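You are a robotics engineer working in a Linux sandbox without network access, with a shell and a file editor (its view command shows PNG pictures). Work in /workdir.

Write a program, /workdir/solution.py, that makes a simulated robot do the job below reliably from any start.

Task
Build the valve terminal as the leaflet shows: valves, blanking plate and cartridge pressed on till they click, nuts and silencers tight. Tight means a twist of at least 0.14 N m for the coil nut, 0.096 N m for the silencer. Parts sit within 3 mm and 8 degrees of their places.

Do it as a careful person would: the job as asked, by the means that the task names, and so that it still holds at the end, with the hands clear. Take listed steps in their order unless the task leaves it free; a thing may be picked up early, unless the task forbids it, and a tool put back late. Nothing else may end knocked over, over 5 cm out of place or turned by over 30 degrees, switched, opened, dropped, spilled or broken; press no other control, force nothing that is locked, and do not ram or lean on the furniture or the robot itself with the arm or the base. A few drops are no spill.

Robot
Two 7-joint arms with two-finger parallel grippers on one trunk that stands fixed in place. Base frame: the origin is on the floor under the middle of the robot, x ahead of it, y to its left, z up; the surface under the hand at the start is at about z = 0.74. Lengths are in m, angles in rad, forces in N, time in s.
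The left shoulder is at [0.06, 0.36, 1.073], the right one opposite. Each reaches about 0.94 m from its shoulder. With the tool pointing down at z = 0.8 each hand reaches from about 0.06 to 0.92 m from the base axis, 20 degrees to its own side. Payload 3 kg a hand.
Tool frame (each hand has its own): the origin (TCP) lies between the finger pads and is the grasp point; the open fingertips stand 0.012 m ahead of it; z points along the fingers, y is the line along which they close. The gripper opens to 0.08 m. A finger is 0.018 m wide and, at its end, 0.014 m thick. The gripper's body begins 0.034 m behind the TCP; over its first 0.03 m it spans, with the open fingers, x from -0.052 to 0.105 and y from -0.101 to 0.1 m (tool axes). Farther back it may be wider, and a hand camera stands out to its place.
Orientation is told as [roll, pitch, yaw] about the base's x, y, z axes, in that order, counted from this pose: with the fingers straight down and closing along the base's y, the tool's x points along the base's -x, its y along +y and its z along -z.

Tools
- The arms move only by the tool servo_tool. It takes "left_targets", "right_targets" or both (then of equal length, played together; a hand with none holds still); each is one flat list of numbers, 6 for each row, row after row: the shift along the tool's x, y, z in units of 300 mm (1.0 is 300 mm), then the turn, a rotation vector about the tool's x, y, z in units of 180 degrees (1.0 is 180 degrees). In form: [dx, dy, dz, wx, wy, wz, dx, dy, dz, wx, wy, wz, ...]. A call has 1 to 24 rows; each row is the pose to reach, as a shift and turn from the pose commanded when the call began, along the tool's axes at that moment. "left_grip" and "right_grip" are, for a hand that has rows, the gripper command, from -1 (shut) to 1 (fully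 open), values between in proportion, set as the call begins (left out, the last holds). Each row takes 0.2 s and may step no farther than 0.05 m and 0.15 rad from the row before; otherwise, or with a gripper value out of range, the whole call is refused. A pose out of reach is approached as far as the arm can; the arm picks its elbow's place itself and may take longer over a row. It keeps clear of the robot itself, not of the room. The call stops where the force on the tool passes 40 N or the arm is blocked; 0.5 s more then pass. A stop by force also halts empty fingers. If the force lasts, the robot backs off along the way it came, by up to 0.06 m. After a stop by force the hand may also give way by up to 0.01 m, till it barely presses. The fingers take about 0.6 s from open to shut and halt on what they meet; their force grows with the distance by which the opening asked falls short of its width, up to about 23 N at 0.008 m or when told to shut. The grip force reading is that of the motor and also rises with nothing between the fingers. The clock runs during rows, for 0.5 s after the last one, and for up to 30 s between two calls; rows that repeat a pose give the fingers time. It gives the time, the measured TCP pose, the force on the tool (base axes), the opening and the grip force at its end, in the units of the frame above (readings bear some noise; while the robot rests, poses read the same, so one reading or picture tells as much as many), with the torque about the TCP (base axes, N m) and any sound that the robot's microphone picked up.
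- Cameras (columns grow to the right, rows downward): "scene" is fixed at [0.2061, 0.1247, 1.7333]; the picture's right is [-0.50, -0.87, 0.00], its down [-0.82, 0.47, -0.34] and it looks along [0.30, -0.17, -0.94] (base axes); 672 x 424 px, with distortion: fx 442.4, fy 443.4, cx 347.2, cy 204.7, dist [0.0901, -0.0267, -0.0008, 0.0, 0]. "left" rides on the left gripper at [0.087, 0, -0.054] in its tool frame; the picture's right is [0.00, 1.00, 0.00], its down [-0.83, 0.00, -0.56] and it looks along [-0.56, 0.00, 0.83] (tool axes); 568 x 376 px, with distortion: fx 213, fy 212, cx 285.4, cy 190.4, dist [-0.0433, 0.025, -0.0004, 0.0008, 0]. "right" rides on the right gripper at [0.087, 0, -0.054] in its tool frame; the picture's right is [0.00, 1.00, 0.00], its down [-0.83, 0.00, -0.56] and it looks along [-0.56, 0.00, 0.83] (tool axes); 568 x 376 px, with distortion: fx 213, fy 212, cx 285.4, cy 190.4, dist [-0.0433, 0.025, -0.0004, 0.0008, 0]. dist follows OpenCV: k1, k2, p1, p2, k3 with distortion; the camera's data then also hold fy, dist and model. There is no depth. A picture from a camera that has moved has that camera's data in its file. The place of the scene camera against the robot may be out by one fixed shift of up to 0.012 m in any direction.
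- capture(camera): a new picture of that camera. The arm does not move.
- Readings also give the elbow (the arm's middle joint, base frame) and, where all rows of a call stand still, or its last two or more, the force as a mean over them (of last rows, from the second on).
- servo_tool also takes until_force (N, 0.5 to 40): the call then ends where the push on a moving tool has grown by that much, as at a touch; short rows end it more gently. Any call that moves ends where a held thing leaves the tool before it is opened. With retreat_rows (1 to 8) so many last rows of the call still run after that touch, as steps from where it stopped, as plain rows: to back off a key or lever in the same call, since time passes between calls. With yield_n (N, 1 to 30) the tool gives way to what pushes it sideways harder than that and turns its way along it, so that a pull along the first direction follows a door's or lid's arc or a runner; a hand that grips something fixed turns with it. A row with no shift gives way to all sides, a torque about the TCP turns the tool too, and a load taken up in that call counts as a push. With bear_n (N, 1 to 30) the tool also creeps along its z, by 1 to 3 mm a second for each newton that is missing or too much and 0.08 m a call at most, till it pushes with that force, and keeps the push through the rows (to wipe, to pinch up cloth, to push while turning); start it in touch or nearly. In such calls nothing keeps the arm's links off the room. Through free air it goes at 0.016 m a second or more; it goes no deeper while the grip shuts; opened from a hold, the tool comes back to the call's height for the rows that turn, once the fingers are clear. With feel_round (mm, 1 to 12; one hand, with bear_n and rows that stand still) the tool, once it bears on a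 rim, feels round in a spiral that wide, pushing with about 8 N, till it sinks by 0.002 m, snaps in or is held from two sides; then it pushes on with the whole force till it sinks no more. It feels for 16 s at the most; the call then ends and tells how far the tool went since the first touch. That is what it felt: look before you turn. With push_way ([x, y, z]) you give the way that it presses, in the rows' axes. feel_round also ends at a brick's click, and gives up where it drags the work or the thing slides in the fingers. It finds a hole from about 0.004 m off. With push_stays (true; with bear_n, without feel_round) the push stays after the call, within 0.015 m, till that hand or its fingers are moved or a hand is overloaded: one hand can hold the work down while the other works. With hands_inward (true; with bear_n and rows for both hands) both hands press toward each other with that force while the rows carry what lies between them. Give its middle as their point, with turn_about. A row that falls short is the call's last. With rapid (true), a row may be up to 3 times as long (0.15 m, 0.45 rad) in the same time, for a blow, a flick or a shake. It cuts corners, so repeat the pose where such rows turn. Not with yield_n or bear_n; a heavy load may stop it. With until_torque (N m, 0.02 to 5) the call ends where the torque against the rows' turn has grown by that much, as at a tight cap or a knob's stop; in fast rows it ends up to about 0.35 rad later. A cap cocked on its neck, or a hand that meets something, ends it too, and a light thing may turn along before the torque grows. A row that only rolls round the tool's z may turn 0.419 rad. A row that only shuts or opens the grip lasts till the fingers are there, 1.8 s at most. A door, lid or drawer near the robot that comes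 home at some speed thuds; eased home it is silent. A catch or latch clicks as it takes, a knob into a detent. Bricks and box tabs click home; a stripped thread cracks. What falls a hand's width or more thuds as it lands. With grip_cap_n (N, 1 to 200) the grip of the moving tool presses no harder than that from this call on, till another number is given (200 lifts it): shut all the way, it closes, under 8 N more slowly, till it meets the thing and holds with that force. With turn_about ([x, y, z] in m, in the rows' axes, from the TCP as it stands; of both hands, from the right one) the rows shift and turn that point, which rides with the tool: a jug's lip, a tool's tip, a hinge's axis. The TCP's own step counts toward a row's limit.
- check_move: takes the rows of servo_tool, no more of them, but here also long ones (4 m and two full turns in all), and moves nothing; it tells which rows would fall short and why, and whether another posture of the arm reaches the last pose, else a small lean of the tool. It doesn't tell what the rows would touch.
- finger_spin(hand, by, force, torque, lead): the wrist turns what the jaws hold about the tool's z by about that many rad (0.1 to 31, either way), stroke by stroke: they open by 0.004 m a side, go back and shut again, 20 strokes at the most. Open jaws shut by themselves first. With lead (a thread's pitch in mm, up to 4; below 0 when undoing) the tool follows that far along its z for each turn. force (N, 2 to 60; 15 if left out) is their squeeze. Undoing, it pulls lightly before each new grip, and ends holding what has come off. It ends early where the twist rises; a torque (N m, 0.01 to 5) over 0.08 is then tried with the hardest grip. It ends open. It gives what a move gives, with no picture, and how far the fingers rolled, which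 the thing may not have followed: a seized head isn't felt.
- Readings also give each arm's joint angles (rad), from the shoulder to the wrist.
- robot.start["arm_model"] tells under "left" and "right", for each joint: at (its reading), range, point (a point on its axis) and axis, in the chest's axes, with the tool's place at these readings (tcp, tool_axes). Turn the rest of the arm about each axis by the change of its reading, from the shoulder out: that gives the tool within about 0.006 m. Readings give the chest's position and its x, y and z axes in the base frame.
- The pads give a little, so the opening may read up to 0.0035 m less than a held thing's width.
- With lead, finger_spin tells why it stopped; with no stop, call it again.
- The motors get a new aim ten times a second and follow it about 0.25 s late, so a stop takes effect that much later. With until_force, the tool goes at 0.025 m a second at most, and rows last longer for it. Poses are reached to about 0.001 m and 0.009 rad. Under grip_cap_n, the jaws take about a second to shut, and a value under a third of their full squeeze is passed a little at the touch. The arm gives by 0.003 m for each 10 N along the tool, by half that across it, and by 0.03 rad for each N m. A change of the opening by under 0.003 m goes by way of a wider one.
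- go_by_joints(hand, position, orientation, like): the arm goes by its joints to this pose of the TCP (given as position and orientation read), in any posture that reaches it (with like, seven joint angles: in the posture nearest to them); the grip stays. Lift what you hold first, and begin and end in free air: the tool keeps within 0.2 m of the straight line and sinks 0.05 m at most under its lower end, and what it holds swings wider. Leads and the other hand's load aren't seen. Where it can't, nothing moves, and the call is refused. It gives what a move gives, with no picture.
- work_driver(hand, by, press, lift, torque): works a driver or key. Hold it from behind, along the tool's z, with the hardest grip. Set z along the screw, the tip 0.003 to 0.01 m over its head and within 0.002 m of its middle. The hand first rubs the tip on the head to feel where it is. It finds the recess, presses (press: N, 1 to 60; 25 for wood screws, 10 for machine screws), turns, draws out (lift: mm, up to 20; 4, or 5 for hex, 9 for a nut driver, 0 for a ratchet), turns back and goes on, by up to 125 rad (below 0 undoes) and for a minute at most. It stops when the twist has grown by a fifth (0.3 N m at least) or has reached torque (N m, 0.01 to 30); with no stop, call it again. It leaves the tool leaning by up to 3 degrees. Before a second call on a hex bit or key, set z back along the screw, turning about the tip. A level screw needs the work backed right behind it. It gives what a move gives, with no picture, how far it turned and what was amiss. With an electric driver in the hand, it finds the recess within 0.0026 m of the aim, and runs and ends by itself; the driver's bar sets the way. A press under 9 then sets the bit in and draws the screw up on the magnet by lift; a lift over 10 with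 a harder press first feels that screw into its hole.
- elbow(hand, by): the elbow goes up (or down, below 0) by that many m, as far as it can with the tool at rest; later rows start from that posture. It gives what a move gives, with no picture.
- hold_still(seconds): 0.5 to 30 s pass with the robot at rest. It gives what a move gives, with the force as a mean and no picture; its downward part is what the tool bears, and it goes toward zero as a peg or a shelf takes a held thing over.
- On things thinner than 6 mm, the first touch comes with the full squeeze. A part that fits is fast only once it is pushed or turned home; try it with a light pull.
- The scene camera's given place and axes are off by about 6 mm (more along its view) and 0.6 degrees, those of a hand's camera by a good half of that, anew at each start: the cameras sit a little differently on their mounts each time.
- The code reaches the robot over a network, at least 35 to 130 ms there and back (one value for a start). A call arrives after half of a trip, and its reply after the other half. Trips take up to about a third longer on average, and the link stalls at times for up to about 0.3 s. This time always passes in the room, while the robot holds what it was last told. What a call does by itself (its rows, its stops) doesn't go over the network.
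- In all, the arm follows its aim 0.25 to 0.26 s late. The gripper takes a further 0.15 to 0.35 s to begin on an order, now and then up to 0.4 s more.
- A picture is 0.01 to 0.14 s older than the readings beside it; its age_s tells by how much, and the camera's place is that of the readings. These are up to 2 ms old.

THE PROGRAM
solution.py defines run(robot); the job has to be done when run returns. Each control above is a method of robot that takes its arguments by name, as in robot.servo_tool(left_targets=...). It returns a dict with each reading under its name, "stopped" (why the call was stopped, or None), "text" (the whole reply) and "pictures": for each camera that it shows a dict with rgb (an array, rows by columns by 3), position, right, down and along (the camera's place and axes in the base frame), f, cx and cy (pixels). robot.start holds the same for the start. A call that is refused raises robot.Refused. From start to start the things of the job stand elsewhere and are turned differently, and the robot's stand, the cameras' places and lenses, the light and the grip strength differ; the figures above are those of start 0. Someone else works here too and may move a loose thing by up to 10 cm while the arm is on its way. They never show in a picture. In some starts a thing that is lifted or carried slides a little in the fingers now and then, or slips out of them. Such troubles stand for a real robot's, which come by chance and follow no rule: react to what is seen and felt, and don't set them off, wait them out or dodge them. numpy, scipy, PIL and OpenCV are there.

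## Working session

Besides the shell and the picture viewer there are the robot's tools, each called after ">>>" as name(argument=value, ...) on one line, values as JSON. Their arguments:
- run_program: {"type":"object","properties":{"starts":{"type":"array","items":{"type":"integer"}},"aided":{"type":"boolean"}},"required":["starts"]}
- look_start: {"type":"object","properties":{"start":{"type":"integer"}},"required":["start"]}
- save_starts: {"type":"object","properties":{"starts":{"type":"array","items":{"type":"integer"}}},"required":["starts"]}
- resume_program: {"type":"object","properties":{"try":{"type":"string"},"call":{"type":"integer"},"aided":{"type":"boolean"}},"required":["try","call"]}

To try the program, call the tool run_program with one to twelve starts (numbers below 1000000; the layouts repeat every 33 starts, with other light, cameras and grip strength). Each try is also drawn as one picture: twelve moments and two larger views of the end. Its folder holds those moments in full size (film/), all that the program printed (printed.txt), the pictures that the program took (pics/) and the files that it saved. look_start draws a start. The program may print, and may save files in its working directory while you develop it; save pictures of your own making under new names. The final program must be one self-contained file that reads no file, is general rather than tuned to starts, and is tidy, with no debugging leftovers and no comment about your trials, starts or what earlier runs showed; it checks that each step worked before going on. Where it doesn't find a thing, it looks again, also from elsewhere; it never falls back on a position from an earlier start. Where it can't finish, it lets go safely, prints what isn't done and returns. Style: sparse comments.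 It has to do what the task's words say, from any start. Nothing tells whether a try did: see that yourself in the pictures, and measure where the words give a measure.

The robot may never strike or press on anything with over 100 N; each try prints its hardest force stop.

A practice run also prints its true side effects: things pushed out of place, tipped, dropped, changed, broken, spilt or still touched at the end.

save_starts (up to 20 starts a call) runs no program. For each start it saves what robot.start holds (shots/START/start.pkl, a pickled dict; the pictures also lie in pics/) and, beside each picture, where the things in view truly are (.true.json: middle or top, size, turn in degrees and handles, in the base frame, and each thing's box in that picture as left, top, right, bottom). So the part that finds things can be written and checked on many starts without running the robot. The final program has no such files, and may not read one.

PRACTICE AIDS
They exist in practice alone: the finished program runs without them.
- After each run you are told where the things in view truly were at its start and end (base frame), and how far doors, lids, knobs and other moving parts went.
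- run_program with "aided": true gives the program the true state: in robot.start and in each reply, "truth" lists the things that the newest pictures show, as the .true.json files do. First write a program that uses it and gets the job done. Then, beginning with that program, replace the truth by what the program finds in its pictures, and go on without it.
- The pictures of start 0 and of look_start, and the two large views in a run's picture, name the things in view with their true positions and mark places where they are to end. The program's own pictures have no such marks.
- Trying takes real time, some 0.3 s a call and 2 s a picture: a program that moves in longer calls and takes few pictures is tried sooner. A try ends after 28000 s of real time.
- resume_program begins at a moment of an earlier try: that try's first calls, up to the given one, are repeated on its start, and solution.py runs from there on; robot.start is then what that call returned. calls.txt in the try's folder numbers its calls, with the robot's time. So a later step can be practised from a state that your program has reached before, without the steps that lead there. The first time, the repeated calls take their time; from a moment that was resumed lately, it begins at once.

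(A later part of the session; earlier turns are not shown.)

```bash
cd /workdir; cat $(ls -d runs/* | tail -1)/printed.txt | cut -c1-600 | head -22
```

```text
grip | t: 10.4 | p: [0.5629, 0.0418, 0.7897] | o: [0.0, -0.002, 1.571] | F: [-0.1, -0.1, 1.1] | mF: [-0.21, 0.11, 0.04] | T: [0.01, 0.03, 0.03] | width: 0.0084 | ff: 39.0
touch | t: 20.1 | p: [0.7195, -0.0149, 0.8319] | o: [-0.002, 0.002, 0.002] | F: [0.4, 0.9, -0.9] | T: [-0.02, 0.02, 0.0] | width: 0.0084 | ff: 39.1 | stopped in row 6 (right hand): TOUCH
bear | t: 22.9 | p: [0.719, -0.0149, 0.8278] | o: [0.005, 0.0, 0.002] | F: [-12.4, -6.1, 20.7] | mF: [-9.93, -4.47, 16.38] | T: [-0.08, -0.1, -0.01] | width: 0.0084 | ff: 38.9 | heard: snap
grip | t: 33.2 | p: [0.5639, -0.1045, 0.7767] | o: [0.002, 0.0, 0.572] | F: [0.3, 0.1, -0.2] | mF: [0.15, -0.34, 0.11] | T: [-0.02, -0.01, -0.01] | width: 0.0258 | ff: 39.1
touch | t: 44.0 | p: [0.7187, -0.0146, 0.8386] | o: [0.003, -0.003, -0.007] | F: [0.6, 0.7, 0.8] | T: [0.03, 0.02, -0.01] | width: 0.0258 | ff: 38.9 | stopped in row 20 (right hand): TOUCH
grip | t: 52.7 | p: [0.6115, -0.2231, 0.7606] | o: [-0.003, 0.002, 0.005] | F: [-0.4, -0.9, 2.2] | mF: [2.18, -2.27, 11.19] | T: [0.03, 0.03, 0.03] | width: 0.0207 | ff: 38.5 | stopped in row 1 (right hand): the force on the tool passed its limit at 40 N (the readings are from after the stop); the commanded pose is now the measured one
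touch | t: 61.6 | p: [0.719, -0.0148, 0.8543] | o: [0.0, 0.003, 0.005] | F: [-0.2, -0.7, -0.1] | T: [0.0, 0.02, 0.01] | width: 0.0217 | ff: 0.0 | stopped in row 10 (right hand): TOUCH
bear | t: 63.4 | p: [0.7191, -0.0147, 0.8543] | o: [0.0, 0.002, 0.005] | F: [-1.5, 0.0, 3.7] | mF: [-1.35, -0.64, 3.47] | T: [-0.03, 0.01, -0.02] | width: 0.0217 | ff: 0.1
spin | t: 92.4 | p: [0.7187, -0.0149, 0.8545] | o: [0.002, 0.0, 0.003] | F: [0.9, -0.8, -0.1] | mF: [0.04, 0.1, -0.1] | T: [0.0, -0.01, -0.02] | width: 0.0139 | ff: 0.0 | fingers rolled: 6.283 | strokes: 3
   TRUE {'name': 'solenoid coil', 'centre': [0.725, -0.015, 0.826], 'yaw': -89.0, 'tilt': 0, 'foot_top_z': [0.81, 0.842]}
spin | t: 125.8 | p: [0.7187, -0.0152, 0.8544] | o: [0.001, -0.009, 0.744] | F: [0.1, 0.3, -1.2] | T: [0.03, -0.01, 0.0] | width: 0.0064 | ff: 38.9 | fingers rolled: 2.583 | strokes: 4 | stopped: it has come off its thread and is still held
   TRUE {'name': 'solenoid coil', 'centre': [0.726, -0.014, 0.826], 'yaw': -88.0, 'tilt': 0, 'foot_top_z': [0.81, 0.842]}
grip | t: 135.6 | p: [0.5206, -0.1546, 0.78] | o: [0.001, -0.007, -0.002] | F: [-0.6, -0.5, 0.6] | mF: [-0.17, -0.21, 0.05] | T: [-0.01, 0.02, 0.02] | width: 0.0152 | ff: 39.8
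touch | t: 144.2 | p: [0.6588, 0.0101, 0.811] | o: [0.003, -0.003, -0.001] | F: [2.2, -1.0, -3.2] | T: [0.11, -0.01, -0.01] | width: 0.0151 | ff: 38.1 | heard: snap | stopped in row 8 (right hand): TOUCH
bear | t: 147.0 | p: [0.6588, 0.0101, 0.8109] | o: [0.003, -0.007, -0.003] | F: [-3.8, -4.4, 19.2] | mF: [-3.68, -4.28, 17.67] | T: [-0.05, 0.11, -0.02] | width: 0.0151 | ff: 39.5
   TRUE {'name': 'supply cartridge', 'centre': [0.658, 0.01, 0.795], 'yaw': 116.0, 'tilt': 0, 'foot_top_z': [0.779, 0.81]}
grip | t: 156.2 | p: [0.5992, -0.0288, 0.7874] | o: [-0.001, -0.002, 0.002] | F: [0.2, 0.2, 0.7] | mF: [0.1, -0.09, -0.06] | T: [-0.02, 0.03, -0.04] | width: 0.0136 | ff: 39.2
touch | t: 163.7 | p: [0.6574, -0.052, 0.8206] | o: [-0.001, 0.0, 0.001] | F: [-0.5, 0.0, -3.8] | T: [0.03, 0.01, 0.02] | width: 0.0136 | ff: 38.8 | stopped in row 6 (right hand): TOUCH
bear | t: 165.5 | p: [0.6582, -0.0516, 0.8233] | o: [-0.001, -0.002, 0.001] | F: [-3.1, -1.4, 3.2] | mF: [-2.06, -0.88, 4.05] | T: [0.0, 0.07, 0.01] | width: 0.0136 | ff: 38.4
   TRUE {'name': 'silencer', 'centre': [0.659, -0.052, 0.803], 'yaw': 53.0, 'tilt': 0, 'foot_top_z': [0.784, 0.821]}
spin | t: 193.8 | p: [0.6582, -0.0518, 0.8201] | o: [-0.002, 0.0, 0.005] | F: [0.5, 0.5, 0.7] | mF: [0.02, 0.04, -0.06] | T: [0.01, 0.0, 0.01] | width: 0.0227 | ff: 0.0 | fingers rolled: 6.283 | strokes: 4
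   TRUE {'name': 'silencer', 'centre': [0.658, -0.052, 0.799], 'yaw': 55.0, 'tilt': 0, 'foot_top_z': [0.781, 0.818]}
```

```bash
cd /workdir; ls -la . src dev tmp | head -120; cat src/a_geom.py
```

```text
.:
total 52
drwxr-xr-x  9 agent agent 4096 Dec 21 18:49 .
drwxr-xr-x 22 root  root  4096 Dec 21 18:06 ..
drwxr-xr-x  2 agent agent 4096 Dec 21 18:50 dev
drwxr-xr-x  2 agent agent 4096 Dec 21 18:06 pics
drwxr-xr-x 10 agent agent 4096 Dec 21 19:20 runs
drwxr-xr-x 42 agent agent 4096 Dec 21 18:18 shots
-rw-r--r--  1 agent agent 6414 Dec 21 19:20 solution.py
drwxr-xr-x  2 agent agent 4096 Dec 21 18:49 src
drwxr-xr-x  3 agent agent 4096 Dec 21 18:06 start0
drwxr-xr-x  2 agent agent 4096 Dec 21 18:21 tmp
-rw-r--r--  1 agent agent  651 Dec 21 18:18 tools_mont.py
-rw-r--r--  1 agent agent  743 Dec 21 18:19 tr.py

dev:
total 80
drwxr-xr-x 2 agent agent 4096 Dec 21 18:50 .
drwxr-xr-x 9 agent agent 4096 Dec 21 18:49 ..
-rw-r--r-- 1 agent agent 4663 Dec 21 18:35 ba.py
-rw-r--r-- 1 agent agent 1425 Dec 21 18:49 ba2.py
-rw-r--r-- 1 agent agent  727 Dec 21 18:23 chk.py
-rw-r--r-- 1 agent agent 1562 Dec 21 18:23 leaf.py
-rw-r--r-- 1 agent agent 2274 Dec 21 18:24 lib0.py
-rw-r--r-- 1 agent agent 4620 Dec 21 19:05 lib1.py
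-rw-r--r-- 1 agent agent  176 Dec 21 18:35 m37.npy
-rw-r--r-- 1 agent agent  176 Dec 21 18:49 m70.npy
-rw-r--r-- 1 agent agent 1970 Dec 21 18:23 man.pkl
-rw-r--r-- 1 agent agent 1417 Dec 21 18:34 mos.py
-rw-r--r-- 1 agent agent  955 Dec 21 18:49 ov.py
-rw-r--r-- 1 agent agent  969 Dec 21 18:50 ov2.py
-rw-r--r-- 1 agent agent  909 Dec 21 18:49 shapes0.py
-rw-r--r-- 1 agent agent 4771 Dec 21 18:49 tracks.pkl
-rw-r--r-- 1 agent agent 2912 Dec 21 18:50 v0.py

src:
total 16
drwxr-xr-x 2 agent agent 4096 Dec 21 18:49 .
drwxr-xr-x 9 agent agent 4096 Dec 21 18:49 ..
-rw-r--r-- 1 agent agent 4936 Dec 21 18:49 a_geom.py

tmp:
total 3172
drwxr-xr-x 2 agent agent    4096 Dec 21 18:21 .
drwxr-xr-x 9 agent agent    4096 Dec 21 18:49 ..
-rw-r--r-- 1 agent agent 2247746 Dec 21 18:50 m.png
-rw-r--r-- 1 agent agent  990078 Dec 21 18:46 m2.png
import cv2
import numpy as np
from scipy.spatial import ConvexHull
from scipy.spatial.transform import Rotation

MM = 0.001
DEG = np.pi / 180
X, Y, Z = np.eye(3)
DOWN = np.diag([-1.0, 1.0, -1.0])
SIDE = {"left": 1, "right": -1}
norm = np.linalg.norm


# ---------------------------------------------------------------- geometry

def rot(v):
    return Rotation.from_rotvec(v).as_matrix()


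def rotvec(R):
    return Rotation.from_matrix(R).as_rotvec()


def unit(v):
    return v / np.maximum(norm(v, axis=-1, keepdims=True), 1e-12)


def wrap(a):
    return (a + np.pi) % (2 * np.pi) - np.pi


def swing(a, b):
    """Rotation vector of the shortest turn from direction a to direction b."""
    axis = np.cross(a, b)
    return unit(axis) * np.arctan2(norm(axis, axis=-1), np.sum(a * b, axis=-1))[..., None]


def frame(p=(0, 0, 0), R=np.eye(3)):
    p, R = np.asarray(p, float), np.asarray(R, float)
    T = np.zeros(np.broadcast_shapes(p.shape[:-1], R.shape[:-2]) + (4, 4))
    T[..., :3, :3], T[..., :3, 3], T[..., 3, 3] = R, p, 1
    return T


def inv(T):
    return np.linalg.inv(T)


def apply(T, P):
    if T.ndim == 2:
        return P @ T[:3, :3].T + T[:3, 3]
    return P @ np.swapaxes(T[..., :3, :3], -1, -2) + T[..., None, :3, 3]


def nudge(T, d, about=(0, 0, 0)):
    """T shifted by d[:3] and turned by d[3:] round its own point `about`, both in the outer axes."""
    c = apply(T, np.asarray(about, float))
    R = rot(d[3:])
    return frame(c + d[:3] - R @ c, R) @ T


def shifted(T, d):
    return frame(d) @ T


def tilt_of(T):
    return np.arccos(np.clip(T[..., 2, 2], -1, 1))


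class Solid:
    """A convex piece with one paint."""

    def __init__(self, corners, paint=None):
        hull = ConvexHull(corners)
        self.paint, self.corners = paint, corners[hull.vertices]
        self.triangles, self.facing = corners[hull.simplices], hull.equations[:, :3]
        _, first = np.unique(np.round(hull.equations, 5) + 0.0, axis=0, return_index=True)
        self.planes = hull.equations[first]
        self.edges = [(*corners[np.delete(hull.simplices[i], k)], self.facing[i], self.facing[j])
                      for i, near in enumerate(hull.neighbors) for k, j in enumerate(near)
                      if i < j and self.facing[i] @ self.facing[j] < 0.9999]

    def gap(self, P):
        return (P @ self.planes[:, :3].T + self.planes[:, 3]).max(-1)

    def entry(self, eye, D):
        """Where the rays eye + t D enter the solid: t (inf for a miss) and the face's number."""
        slope = D @ self.planes[:, :3].T
        slope[np.abs(slope) < 1e-12] = 1e-12
        t = -(self.planes[:, :3] @ eye + self.planes[:, 3]) / slope
        front = np.where(slope < 0, t, -np.inf)
        near, far = front.max(-1), np.where(slope > 0, t, np.inf).min(-1)
        return np.where((near < far) & (near > 0), near, np.inf), front.argmax(-1)


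def box(xs, ys, zs, paint=None, bevel=0.0):
    lo, hi = np.array([xs, ys, zs], float).T
    signs = np.array([[a, b, c] for a in (-1, 1) for b in (-1, 1) for c in (-1, 1)])
    halves = [(hi - lo) / 2 - bevel * (1 - axis) for axis in np.eye(3)[:3 if bevel else 1]]
    return Solid(np.vstack([(hi + lo) / 2 + signs * half for half in halves]) * MM, paint)


def turned(profile, paint=None, at=(0, 0), sides=20):
    """A solid of revolution from (height, radius) pairs."""
    a = (np.arange(sides) + 0.5) * 2 * np.pi / sides
    ring = np.c_[np.cos(a), np.sin(a)] / np.cos(np.pi / sides) ** 0.67
    return Solid(np.vstack([np.c_[at + r * ring, np.full(sides, z)] for z, r in profile]) * MM, paint)


def along(a, b, step):
    n = max(1, round(norm(b - a) / step))
    return a + (b - a) * ((np.arange(n) + 0.5) / n)[:, None]


class Shape:
    """A union of solids, with points on its edges and on its skin."""

    def __init__(self, solids, step=2 * MM):
        self.solids = solids
        self.corners = np.vstack([s.corners for s in solids])
        self.middle = (self.corners.min(0) + self.corners.max(0)) / 2
        self.radius = norm(self.corners - self.middle, axis=1).max()
        rows = np.array([(p, unit(b - a), n, m) for s in solids for a, b, n, m in s.edges for p in along(a, b, step)])
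        self.edge = rows[self.gap(rows[:, 0]) > -0.05 * MM]

    def gap(self, P):
        return np.min([s.gap(P) for s in self.solids], axis=0)

    def hides(self, eye, P):
        D = P - eye
        reach = 1 - 0.6 * MM / norm(D, axis=-1)
        return np.any([s.entry(eye, D)[0] < reach for s in self.solids], axis=0)

    def outline(self, eye):
        """Points and tangents of the contours and sharp creases seen from eye."""
        P, T, n, m = self.edge.transpose(1, 0, 2)
        look = unit(eye - P)
        a, b = np.sum(n * look, 1), np.sum(m * look, 1)
        keep = (a * b < 0) | ((np.minimum(a, b) > 0.15) & (np.sum(n * m, 1) < 0.5))
        P, T = P[keep], T[keep]
        seen = ~self.hides(eye, P)
        return P[seen], T[seen]
```

```bash
cd /workdir; cat dev/lib1.py; cat dev/v0.py; cat dev/shapes0.py; cat tr.py; cat tools_mont.py
```

```text
import numpy as np, cv2, pickle, time
from scipy.spatial.transform import Rotation as Rot
np.set_printoptions(precision=4,suppress=True,linewidth=160)
R0=np.diag([-1.,1.,-1.])
def rot(v): return Rot.from_rotvec(v).as_matrix()
def rv(R): return Rot.from_matrix(R).as_rotvec()
def rz(a): return rot([0,0,a])
def ry(a): return rot([0,a,0])
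def rx(a): return rot([a,0,0])
def split(h,p,R):
    z=R[:,2];ax=np.cross([0,0,-1.],z);s=np.linalg.norm(ax)
    v=ax/max(s,1e-9)*np.arctan2(s,-z[2]);Q=rot(-v)@R@R0
    sg=1 if h=='right' else -1
    mid=np.arctan2(p[1]+sg*0.36,p[0]-0.06)+sg*np.pi/4
    return v,mid+(np.arctan2(Q[1,0],Q[0,0])-mid+np.pi)%(2*np.pi)-np.pi
class B:
    def __init__(s,robot):
        s.r=robot; s.last=dict(robot.start); s.log=[]
    def pose(s,h):
        return np.array(s.last[h+'_position']),Rot.from_euler('xyz',s.last[h+'_orientation']).as_matrix()@R0
    def call(s,name,**k):
        r=getattr(s.r,name)(**k)
        s.last.update(r)
        return r
    def show(s,h,r,tag=''):
        skip=('_joint','_elbow','chest','joints allow','left_' if h=='right' else 'right_')
        print(tag,'|',' | '.join(l for l in r['text'].split('\n') if not any(k in l for k in skip)).replace(h+'_',''))
    def move(s,h,p,R=None,grip=None,step=0.04,astep=0.13,hold=0,fine=0,**k):
        p0,Ra=s.pose(h)
        if R is None: R=Ra
        p=np.array(p,float)
        v0,a0=split(h,p0,Ra);v1,a1=split(h,p,R)
        n=max(1,int(np.ceil(max(np.linalg.norm(p-p0)/step,(np.linalg.norm(v1-v0)+abs(a1-a0))/astep))))
        m=min(n,24-hold);rows=[]
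        for i in list(range(1,m+1))+[m]*hold:
            t=i/n
            rows+=list(Ra.T@(p-p0)*t/0.3)+list(rv(Ra.T@rot(v0+(v1-v0)*t)@rz(a0+(a1-a0)*t)@R0)/np.pi)
        a={h+'_targets':[float(x) for x in rows]}
        if grip is not None: a[h+'_grip']=grip
        r=s.call('servo_tool',**a,**k)
        if r['stopped']: print('stopped',r['stopped']); return r
        if m<n: return s.move(h,p,R,None,step,astep,hold,fine,**k)
        if fine: return s.move(h,p,R,None,step,astep,1,fine-1,**k)
        return r
    def rel(s,h,d=(0,0,0),w=(0,0,0),n=1,hold=0,grip=None,**k):
        rows=[]
        for i in list(range(1,n+1))+[n]*hold: rows+=list(np.array(d)*i/n/0.3)+list(np.array(w)*i/n/np.pi)
        a={h+'_targets':[float(x) for x in rows]}
        if grip is not None: a[h+'_grip']=grip
        return s.call('servo_tool',**a,**k)
    def snap(s,h,tag=''):
        r=s.call('capture',camera=h)
        s.log.append(dict(tag=tag,cam=h,pic=r['pictures'][h],truth=r.get('truth'),pose={a:s.pose(a) for a in('left','right')},width={a:s.last[a+'_width'] for a in('left','right')}))
        return r
    def save(s): pickle.dump(s.log,open('log.pkl','wb'))
CAMP=np.array([0.0868,0,-0.0529])
def tool(yaw=0,pitch=0,roll=0):
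    return rz(np.radians(yaw))@ry(-np.radians(pitch))@rx(np.radians(roll))@R0
def view(b,h,target,dist,yaw,pitch,off=15,tag='',snap=True):
    R=tool(yaw,pitch)
    a=np.radians(34.2-off); d=R@np.array([-np.sin(a),0,np.cos(a)])
    p=np.array(target)-d*dist-R@CAMP
    b.move(h,p,R,hold=2)
    if snap: b.snap(h,tag)
def find(T,name): return [t for t in T if t['name']==name]
def gw(w): return w/0.04-1
M=np.array([0.691,0.01,0.786])
PARK={'left':[0.4,0.45,1.05],'right':[0.4,-0.45,1.05]}
def up(b,h,z=0.9): b.move(h,b.pose(h)[0]*[1,1,0]+[0,0,z])
def pick(b,h,c,yaw,z,w):
    b.move(h,[*c,0.9],tool(yaw),grip=gw(w)); b.move(h,[*c,z+0.02],tool(yaw)); b.move(h,[*c,z],tool(yaw),fine=1)
    b.show(h,b.rel(h,grip=-1,hold=3),'grip'); up(b,h,0.92)
def over(b,h,xy,z,yaw):
    b.move(h,[M[0]+xy[0],M[1]+xy[1],0.92],tool(yaw)); b.move(h,M+[*xy,z],tool(yaw),fine=2)
def release(b,h,w):
    b.rel(h,grip=gw(w),hold=2); up(b,h,0.92)
def park(b,h): b.move(h,PARK[h],R0)
def _show(s,h,r,tag=''):
    skip=('_joint','_elbow','chest','joints allow','stops so far','left_' if h=='right' else 'right_')
    t=' | '.join(l for l in r['text'].split('\n') if not any(k in l for k in skip)).replace(h+'_','')
    for a,c in(('orientation','o'),('position','p'),('wrist_force','F'),('finger_force','ff'),('ft_torque','T'),('time_s','t'),('mean force','mF'),("the force on the tool changed by as much as was asked; the commanded pose now lies on the row's line, as far along as the tool got",'TOUCH')): t=t.replace(a,c)
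    print(tag,'|',t)
B.show=_show
def near(b,name,xy):
    T=[t for t in b.snap('scene')['truth'] if t['name']==name]
    for t in T:
        if np.hypot(*(np.array(t['centre'][:2])-xy))<0.03: print('   TRUE',{k:v for k,v in t.items() if k not in('box','size')})
def dirn(a): return np.array([np.cos(np.radians(a)),np.sin(np.radians(a))])
class View:
    def __init__(self, picture, mount=np.eye(4)):
        self.rgb = picture["rgb"].astype(np.float32)
        self.f = np.array([picture["f"], picture["fy"]])
        self.c = np.array([picture["cx"], picture["cy"]])
        self.dist = np.asarray(picture["dist"], float)
        axes = Rotation.from_matrix(np.array([picture[k] for k in ("right", "down", "along")]).T)
        self.given = frame(picture["position"], axes.as_matrix())
        self.pose = self.given @ mount
    def project(self, P, pose=None):
        pose = self.pose if pose is None else pose
        q = (P - pose[:3, 3]) @ pose[:3, :3]
        depth = np.maximum(q[..., 2], 1e-3)
        x, y = np.clip(q[..., 0] / depth, -3, 3), np.clip(q[..., 1] / depth, -3, 3)
        k1, k2, p1, p2, k3 = self.dist
        r = x * x + y * y
        d = 1 + r * (k1 + r * (k2 + r * k3))
        return np.stack([x * d + 2 * p1 * x * y + p2 * (r + 2 * x * x),
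                         y * d + 2 * p2 * x * y + p1 * (r + 2 * y * y)], -1) * self.f + self.c
    def sample(self, uv, image=None):
        return cv2.remap(self.rgb if image is None else image, uv.astype(np.float32), None, cv2.INTER_CUBIC, borderMode=cv2.BORDER_REPLICATE)
    def edges(self, P, T, reach, lines=False):
        uv = self.project(P)
        t = unit(self.project(P + T * 0.2 * MM) - uv)
        n = t[:, ::-1] * [1, -1]
        s = np.arange(-np.ceil(reach) - 2, np.ceil(reach) + 2.1, 0.5)
        grid = uv[:, None] + s[:, None] * n[:, None]
        cut = sum(self.sample(grid + k * t[:, None]) for k in (-1, 0, 1)) / 3
        if lines:
            g = (2 * cut[:, 3:-3] - cut[:, :-6] - cut[:, 6:]).mean(-1) / 2
        else:
            g = norm(cut[:, 5:-1] + cut[:, 4:-2] - cut[:, 2:-4] - cut[:, 1:-5], axis=-1) / 3.5
        s = s[4:-4]
        a, b, c = g[:, :-2], g[:, 1:-1], g[:, 2:]
        merit = np.where((b >= a) & (b > c) & (b>0), np.sqrt(np.abs(b)) * np.exp(-0.5 * (s / reach) ** 2), 0)
        i, k = np.arange(len(P)), merit.argmax(1)
        a, b, c = a[i, k], b[i, k], c[i, k]
        offset = s[k] + 0.25 * (a - c) / np.minimum(a - 2 * b + c, -1e-6)
        weight = (merit[i, k] > 0) * b ** 2 / (b ** 2 + 5 ** 2)
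        return n, np.sum(n * uv, 1) + offset, weight
def fit(views,sh,T,free=(0,1,5)):
    for reach in (4,3,2,1.5,1.5):
        D=[]
        for v in views:
            P,Tn=sh.outline(apply(inv(T),v.pose[:3,3]));D.append((v,P,*v.edges(apply(T,P),Tn@T[:3,:3].T,reach)))
        f=lambda d:np.concatenate([np.sum(v.project(apply(nudge(T,d),P))*n,1)-e for v,P,n,e,w in D])
        w=np.concatenate([d[4] for d in D]);x=np.zeros(6)
        J=np.array([(f(np.eye(6)[k]*1e-5)-f(x))/1e-5 for k in free]).T;r0=f(x);y=np.zeros(len(free))
        for it in range(5):
            r=r0+J@y;ww=w/(1+(r/(reach/3))**2);y=-np.linalg.solve(J.T@(J*ww[:,None])+np.eye(len(free))*10,J.T@(ww*r0))
        x[list(free)]=y;T=nudge(T,x)
    return T
def valve(paint):
    return Shape([box((-22,22),(-13,13),(0,24),paint,0),box((-22,-10),(-12,12),(24,30),'white'),
        turned([(30,2.5),(30.3,2.5)],'blue',(-16,0),12),turned([(24,4.5),(56,4.5)],'steel',(5,0)),turned([(56,4),(64,4),(65,3)],'steel',(5,0))])
SH=dict(valve=valve('red'),
 plate=Shape([box((-22,22),(-13,13),(0,16),'blue'),box((-21,-11),(-12,12),(16,16.5),'white')]),
 coil=Shape([box((-16,16),(-13,13),(0,32),'black',1.5),box((16,30),(-10,10),(4,26),'grey',1),turned([(-.1,5),(32.1,5)],'hole'),turned([(26,2),(26.5,2)],'orange',(23,0),12)]),
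 nut=Shape([turned([(0,11),(12,11)],'steel'),turned([(-.1,4.3),(12.1,4.3)],'hole')]),
 sil=Shape([turned([(0,5),(7,5)],'brass'),turned([(7,9.3),(19,9.3)],'brass'),turned([(19,8),(37,6.5)],'bronze')]),
 cart=Shape([turned([(0,5),(8,5)],'steel'),turned([(8,7.8),(27,7.8)],'black'),turned([(27,7.8),(31,7.8)],'blue'),turned([(30,3),(31.1,3)],'hole')]))
import json,glob,numpy as np
def truth(i):
    out={}
    for c in ['scene','right','left']:
        for t in json.load(open(f'shots/{i}/pics/000_{c}.true.json'))['things']:
            out[(t['name'],tuple(t['centre']))]=t
    return list(out.values())
if __name__=='__main__':
  for i in range(40):
    T=truth(i)
    m=([t for t in T if t['name']=='valve manifold'] or [dict(centre=None,yaw=None)])[0]
    b=([t for t in T if t['name']=='valve kit board']or [dict(centre=[0,0],yaw=None)])[0]
    odd=[(t['name'],t['centre'],t['yaw'],t['tilt']) for t in T if t.get('tilt',0)>2]
    print(i,len([t for t in T if 'shirt' not in t['name']]),m['centre'],m['yaw'],b['centre'][:2],odd)
  print(set(t['name'] for i in range(40) for t in truth(i)))
import cv2,sys,numpy as np
def mont(files,cols,out,scale=1.0,labels=None):
    ims=[cv2.imread(f) if isinstance(f,str) else f for f in files]
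    ims=[cv2.resize(i,None,fx=scale,fy=scale,interpolation=cv2.INTER_AREA if scale<1 else cv2.INTER_CUBIC) for i in ims]
    h=max(i.shape[0] for i in ims);w=max(i.shape[1] for i in ims)
    rows=(len(ims)+cols-1)//cols
    M=np.zeros((rows*h,cols*w,3),np.uint8)
    for k,i in enumerate(ims):
        M[k//cols*h:k//cols*h+i.shape[0],k%cols*w:k%cols*w+i.shape[1]]=i
        if labels is not None: cv2.putText(M,str(labels[k]),(k%cols*w+4,k//cols*h+16),0,0.5,(0,255,255),1,cv2.LINE_AA)
    cv2.imwrite(out,M)
```

```bash
cd /workdir; cat solution.py | tail -50; cat dev/ba.py; cat dev/ba2.py; ls runs/*; nproc; free -g
```

```text
PARK={'left':[0.4,0.45,1.05],'right':[0.4,-0.45,1.05]}
def up(b,h,z=0.9): b.move(h,b.pose(h)[0]*[1,1,0]+[0,0,z])
def pick(b,h,c,yaw,z,w):
    b.move(h,[*c,0.9],tool(yaw),grip=gw(w)); b.move(h,[*c,z+0.02],tool(yaw)); b.move(h,[*c,z],tool(yaw),fine=1)
    b.show(h,b.rel(h,grip=-1,hold=3),'grip'); up(b,h,0.92)
def over(b,h,xy,z,yaw):
    b.move(h,[M[0]+xy[0],M[1]+xy[1],0.92],tool(yaw)); b.move(h,M+[*xy,z],tool(yaw),fine=2)
def release(b,h,w):
    b.rel(h,grip=gw(w),hold=2); up(b,h,0.92)
def park(b,h): b.move(h,PARK[h],R0)
def _show(s,h,r,tag=''):
    skip=('_joint','_elbow','chest','joints allow','stops so far','left_' if h=='right' else 'right_')
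    t=' | '.join(l for l in r['text'].split('\n') if not any(k in l for k in skip)).replace(h+'_','')
    for a,c in(('orientation','o'),('position','p'),('wrist_force','F'),('finger_force','ff'),('ft_torque','T'),('time_s','t'),('mean force','mF'),("the force on the tool changed by as much as was asked; the commanded pose now lies on the row's line, as far along as the tool got",'TOUCH')): t=t.replace(a,c)
    print(tag,'|',t)
B.show=_show
def near(b,name,xy):
    T=[t for t in b.snap('scene')['truth'] if t['name']==name]
    for t in T:
        if np.hypot(*(np.array(t['centre'][:2])-xy))<0.03: print('   TRUE',{k:v for k,v in t.items() if k not in('box','size')})
def dirn(a): return np.array([np.cos(np.radians(a)),np.sin(np.radians(a))])
def run(robot):
    b=B(robot); park(b,'left'); h='right'
    def tr(names,xy):
        for t in b.snap(h)['truth']:
            if t['name'] in names and np.hypot(*(np.array(t['centre'][:2])-M[:2]-xy))<0.015: print('   TRUE',{k:v for k,v in t.items() if k not in('box','size')})
    def press(h,f=20):
        b.show(h,b.rel(h,[0,0,0.02],n=10,until_force=4),'touch')
        b.show(h,b.rel(h,hold=10,bear_n=f),'bear')
    pick(b,h,[0.563,0.036]+0.006*dirn(90),90,0.790,0.03); over(b,h,[0.028,-0.025],0.042+0.011,0); press(h); release(b,h,0.022)
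    pick(b,h,np.array((0.57,-0.101))-0.007*dirn(33),33,0.776,0.042); over(b,h,[0.028,-0.025],0.028+0.069,0)
    b.show(h,b.rel(h,[0,0,0.05],n=20,until_force=8),'touch'); release(b,h,0.036)
    pick(b,h,[0.613,-0.223],0,0.762,0.04); over(b,h,[0.028,-0.025],0.014+0.069,0)
    b.show(h,b.rel(h,[0,0,0.02],n=10,until_force=4),'touch')
    b.show(h,b.rel(h,hold=5,bear_n=4),'bear');tr(['coil nut'],[0.028,-0.025])
    for i in range(6):
        r=b.call('finger_spin',hand=h,by=6.28,lead=1.25,torque=0.18)
        b.show(h,r,'spin'); tr(['coil nut','solenoid coil'],[0.028,-0.025])
        if r['fingers rolled']<3: break
    release(b,h,0.035)
    pick(b,h,[0.52,-0.155],0,0.748+0.032,0.035); over(b,h,[-0.033,0],0.032+0.004,0); press(h); release(b,h,0.03); tr(['supply cartridge'],[-0.033,0])
    pick(b,h,[0.6,-0.029],0,0.748+0.040,0.035); over(b,h,[-0.033,-0.062],0.04+0.004,0)
    b.show(h,b.rel(h,[0,0,0.02],n=10,until_force=4),'touch')
    b.show(h,b.rel(h,hold=5,bear_n=4),'bear');tr(['silencer'],[-0.033,-0.062])
    for i in range(6):
        r=b.call('finger_spin',hand=h,by=6.28,lead=1.25,torque=0.125)
        b.show(h,r,'spin'); tr(['silencer'],[-0.033,-0.062])
        if r['fingers rolled']<3: break
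    release(b,h,0.035)
    b.save()
import pickle,numpy as np,cv2,sys
from scipy.spatial.transform import Rotation as Rot
from scipy.optimize import least_squares
sys.path.insert(0,'.')
from tools_mont import mont
np.set_printoptions(precision=4,suppress=True,linewidth=160)
def campose(c,m=np.zeros(6)):
    Rc=np.array([c['right'],c['down'],c['along']]).T
    U,_,V=np.linalg.svd(Rc);Rc=U@V
    return c['position']+Rc@m[:3],Rc@Rot.from_rotvec(m[3:6]).as_matrix()
def proj(c,P,m=np.zeros(6)):
    p,R=campose(c,m);q=(P-p)@R
    x=q[...,0]/q[...,2];y=q[...,1]/q[...,2];r=x*x+y*y;k1,k2,p1,p2,k3=c['dist']
    e=np.zeros(6) if len(m)<12 else m[6:12]
    d=1+(k1+e[4])*r+(k2+e[5])*r*r
    uv=np.stack([(c['f']+e[0])*(x*d+2*p1*x*y+p2*(r+2*x*x))+c['cx']+e[2],(c['fy']+e[1])*(y*d+p1*(r+2*y*y)+2*p2*x*y)+c['cy']+e[3]],-1)
    uv[q[...,2]<0.01]=-999
    return uv
def ortho(c,z,xr,yr,res,m=np.zeros(6)):
    X,Y=np.meshgrid(np.arange(xr[1],xr[0],-res),np.arange(yr[1],yr[0],-res),indexing='ij')
    uv=proj(c,np.stack([X,Y,X*0+z],-1),m).astype(np.float32)
    return cv2.remap(c['rgb'][...,::-1].copy(),uv[...,0],uv[...,1],cv2.INTER_CUBIC),uv
def calib(C,M,nm=6):
    m=np.zeros(nm)
    for it in range(2):
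        res=0.0005;xr=(M[0]-0.22,M[0]+0.15);yr=(M[1]-0.3,M[1]+0.3)
        tracks=[]
        for z in (0.748,0.786):
            O=[ortho(c,z,xr,yr,res,m) for c in C]
            G=[cv2.cvtColor(o[0],cv2.COLOR_BGR2GRAY).astype(np.float32) for o in O]
            ok=[(o[1][...,0]>5)&(o[1][...,0]<562)&(o[1][...,1]>8)&(o[1][...,1]<250) for o in O]
            sc=[np.minimum(np.linalg.norm(np.gradient(o[1],axis=0),axis=-1),np.linalg.norm(np.gradient(o[1],axis=1),axis=-1))*k for o,k in zip(O,ok)]
            best=np.argmax(sc,0)
            for a in range(len(C)):
                mask=((best==a)&cv2.erode(ok[a].astype(np.uint8),np.ones((41,41))).astype(bool)&(sc[a]>0.35)).astype(np.uint8)
                pts=cv2.goodFeaturesToTrack(G[a],30,0.03,20,mask=mask,blockSize=9)
                if pts is None: continue
                for u,v in pts[:,0].astype(int):
                    w=14;s=16 if it==0 else 4
                    if min(u,v)<w+s or v+w+s>=G[a].shape[0] or u+w+s>=G[a].shape[1]: continue
                    X=np.array([xr[1]-v*res,yr[1]-u*res,z])
                    onman=abs(X[0]-M[0])<0.05 and abs(X[1]-M[1])<0.11
                    if onman!=(z>0.76): continue
                    T=G[a][v-w:v+w+1,u-w:u+w+1];tr=[]
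                    for b in range(len(C)):
                        if not ok[b][v-w-s:v+w+s,u-w-s:u+w+s].all() or sc[b][v,u]<0.3: continue
                        r=cv2.matchTemplate(G[b][v-w-s:v+w+s+1,u-w-s:u+w+s+1],T,cv2.TM_CCOEFF_NORMED)
                        j,i=np.unravel_index(r.argmax(),r.shape)
                        if r[j,i]<0.9 or min(i,j)==0 or max(i,j)==2*s: continue
                        g=np.array([r[j,i+1]-r[j,i-1],r[j+1,i]-r[j-1,i]])/2
                        hxy=(r[j+1,i+1]+r[j-1,i-1]-r[j+1,i-1]-r[j-1,i+1])/4
                        H=np.array([[r[j,i+1]+r[j,i-1]-2*r[j,i],hxy],[hxy,r[j+1,i]+r[j-1,i]-2*r[j,i]]])
                        if np.linalg.eigvalsh(H).max()>-0.02: continue
                        d=np.array([i-s,j-s])-np.linalg.solve(H,g)
                        tr.append((b,proj(C[b],(X-np.array([d[1],d[0],0])*res)[None],m)[0]))
                    if len(tr)>=3: tracks.append((X,tr))
        ti=np.array([k for k,t in enumerate(tracks) for _ in t[1]]);vi=np.array([o[0] for t in tracks for o in t[1]]);uv=np.array([o[1] for t in tracks for o in t[1]])
        X0=np.array([t[0] for t in tracks]);top=X0[:,2]>0.76
        def f(x):
            X=np.c_[x[nm+2:].reshape(-1,2),np.where(top,x[nm+1],x[nm])];r=np.zeros_like(uv)
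            for b in set(vi): r[vi==b]=proj(C[b],X[ti[vi==b]],x[:nm])-uv[vi==b]
            return np.r_[r.ravel(),(x[nm]-0.748)*1e5]
        from scipy.sparse import lil_matrix
        S=lil_matrix((2*len(uv)+1,nm+2+2*len(X0)));S[:,:nm+2]=1
        for k,t in enumerate(ti): S[2*k:2*k+2,nm+2+2*t:nm+4+2*t]=1
        x0=np.r_[m,0.748,0.786,X0[:,:2].ravel()]
        s=least_squares(f,x0,jac_sparsity=S,loss='soft_l1',f_scale=0.2,x_scale='jac',tr_options=dict(atol=1e-10,btol=1e-10),max_nfev=40)
        m=s.x[:nm];r=f(s.x)[:-1].reshape(-1,2)
        print(len(tracks),len(uv),'mount',m[:6]*1000,m[6:],'z',s.x[nm:nm+2],'med',np.median(np.linalg.norm(r,axis=1)))
    pickle.dump((ti,vi,uv,X0),open('dev/tracks.pkl','wb'))
    print([np.round(np.median(r[vi==b],0),2) for b in set(vi)])
    return m
if __name__=='__main__':
    L=pickle.load(open('runs/005_start37/log.pkl','rb'))
    C=[e['pic'] for e in L[12:28]]
    M=np.array([0.491,-0.04])
    m=calib(C,M)
    np.save('dev/m37.npy',m)
import sys; sys.path.insert(0,'dev')
from ba import *
L=pickle.load(open('runs/006_start70/log.pkl','rb'));C=[e['pic'] for e in L[:14]+L[18:22]]
ti,vi,uv,X0=pickle.load(open('dev/tracks.pkl','rb'));top=X0[:,2]>0.76
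def solve(intr,zfix,pv):
    n=len(C)
    def f(x):
        m=x[:12];X=np.c_[x[14+6*n:].reshape(-1,2),np.where(top,x[13],x[12])];r=np.zeros_like(uv);D=x[14:14+6*n].reshape(n,6)
        for b in set(vi):
            c=dict(C[b]);c['position']=c['position']+D[b,:3];Rr=Rot.from_rotvec(D[b,3:]).as_matrix()
            for k in('right','down','along'): c[k]=Rr@c[k]
            r[vi==b]=proj(c,X[ti[vi==b]],m)-uv[vi==b]
        return np.r_[r.ravel()/0.1,(x[12]-0.748)*(1e5 if zfix else 0),m[6:]*(1e-3 if intr else 1e5),(D/np.array(pv)).ravel()]
    x=np.r_[np.zeros(12),0.748,0.786,np.zeros(6*n),X0[:,:2].ravel()]
    for it in range(8):
        r=f(x);J=np.array([(f(x+1e-6*e)-r)/1e-6 for e in np.eye(len(x))]).T
        w=np.ones(len(r));w[:uv.size]=1/np.sqrt(1+(r[:uv.size]/(3 if it>2 else 100))**2)
        x-=np.linalg.lstsq(J*w[:,None],r*w,rcond=None)[0]
    r=f(x)[:uv.size].reshape(-1,2)*0.1
    print(intr,zfix,pv,'\n mount',x[:6]*1000,x[6:12],'z',x[12:14],'med',np.median(np.linalg.norm(r,axis=1)))
    if pv[0]>1e-5: print(x[14:14+6*n].reshape(n,6)*1000)
solve(0,0,[1e-6]*6);solve(1,0,[1e-6]*6);solve(0,0,[3e-4]*3+[1e-3]*3)
for e in L[:14]+L[18:22]:
    p,R=e['pose'];print(e['pic']['age_s'],end=' ')
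runs/002_start1:
pics

runs/004_start4:
calls.txt
film
film.png
log.pkl
pics
printed.txt
solution.py

runs/005_start37:
calls.txt
film
film.png
log.pkl
pics
printed.txt
solution.py

runs/006_start70:
calls.txt
film
film.png
log.pkl
pics
printed.txt
solution.py

runs/007_start25:
calls.txt
film
film.png
log.pkl
pics
printed.txt
solution.py

runs/008_start58:
calls.txt
film
film.png
log.pkl
pics
printed.txt
solution.py

runs/009_start58:
calls.txt
film
film.png
log.pkl
pics
printed.txt
solution.py

runs/010_start58:
calls.txt
film
film.png
log.pkl
pics
printed.txt
solution.py
2
               total        used        free      shared  buff/cache   available
Mem:               3           0           3           0           0           3
Swap:              0           0           0
```

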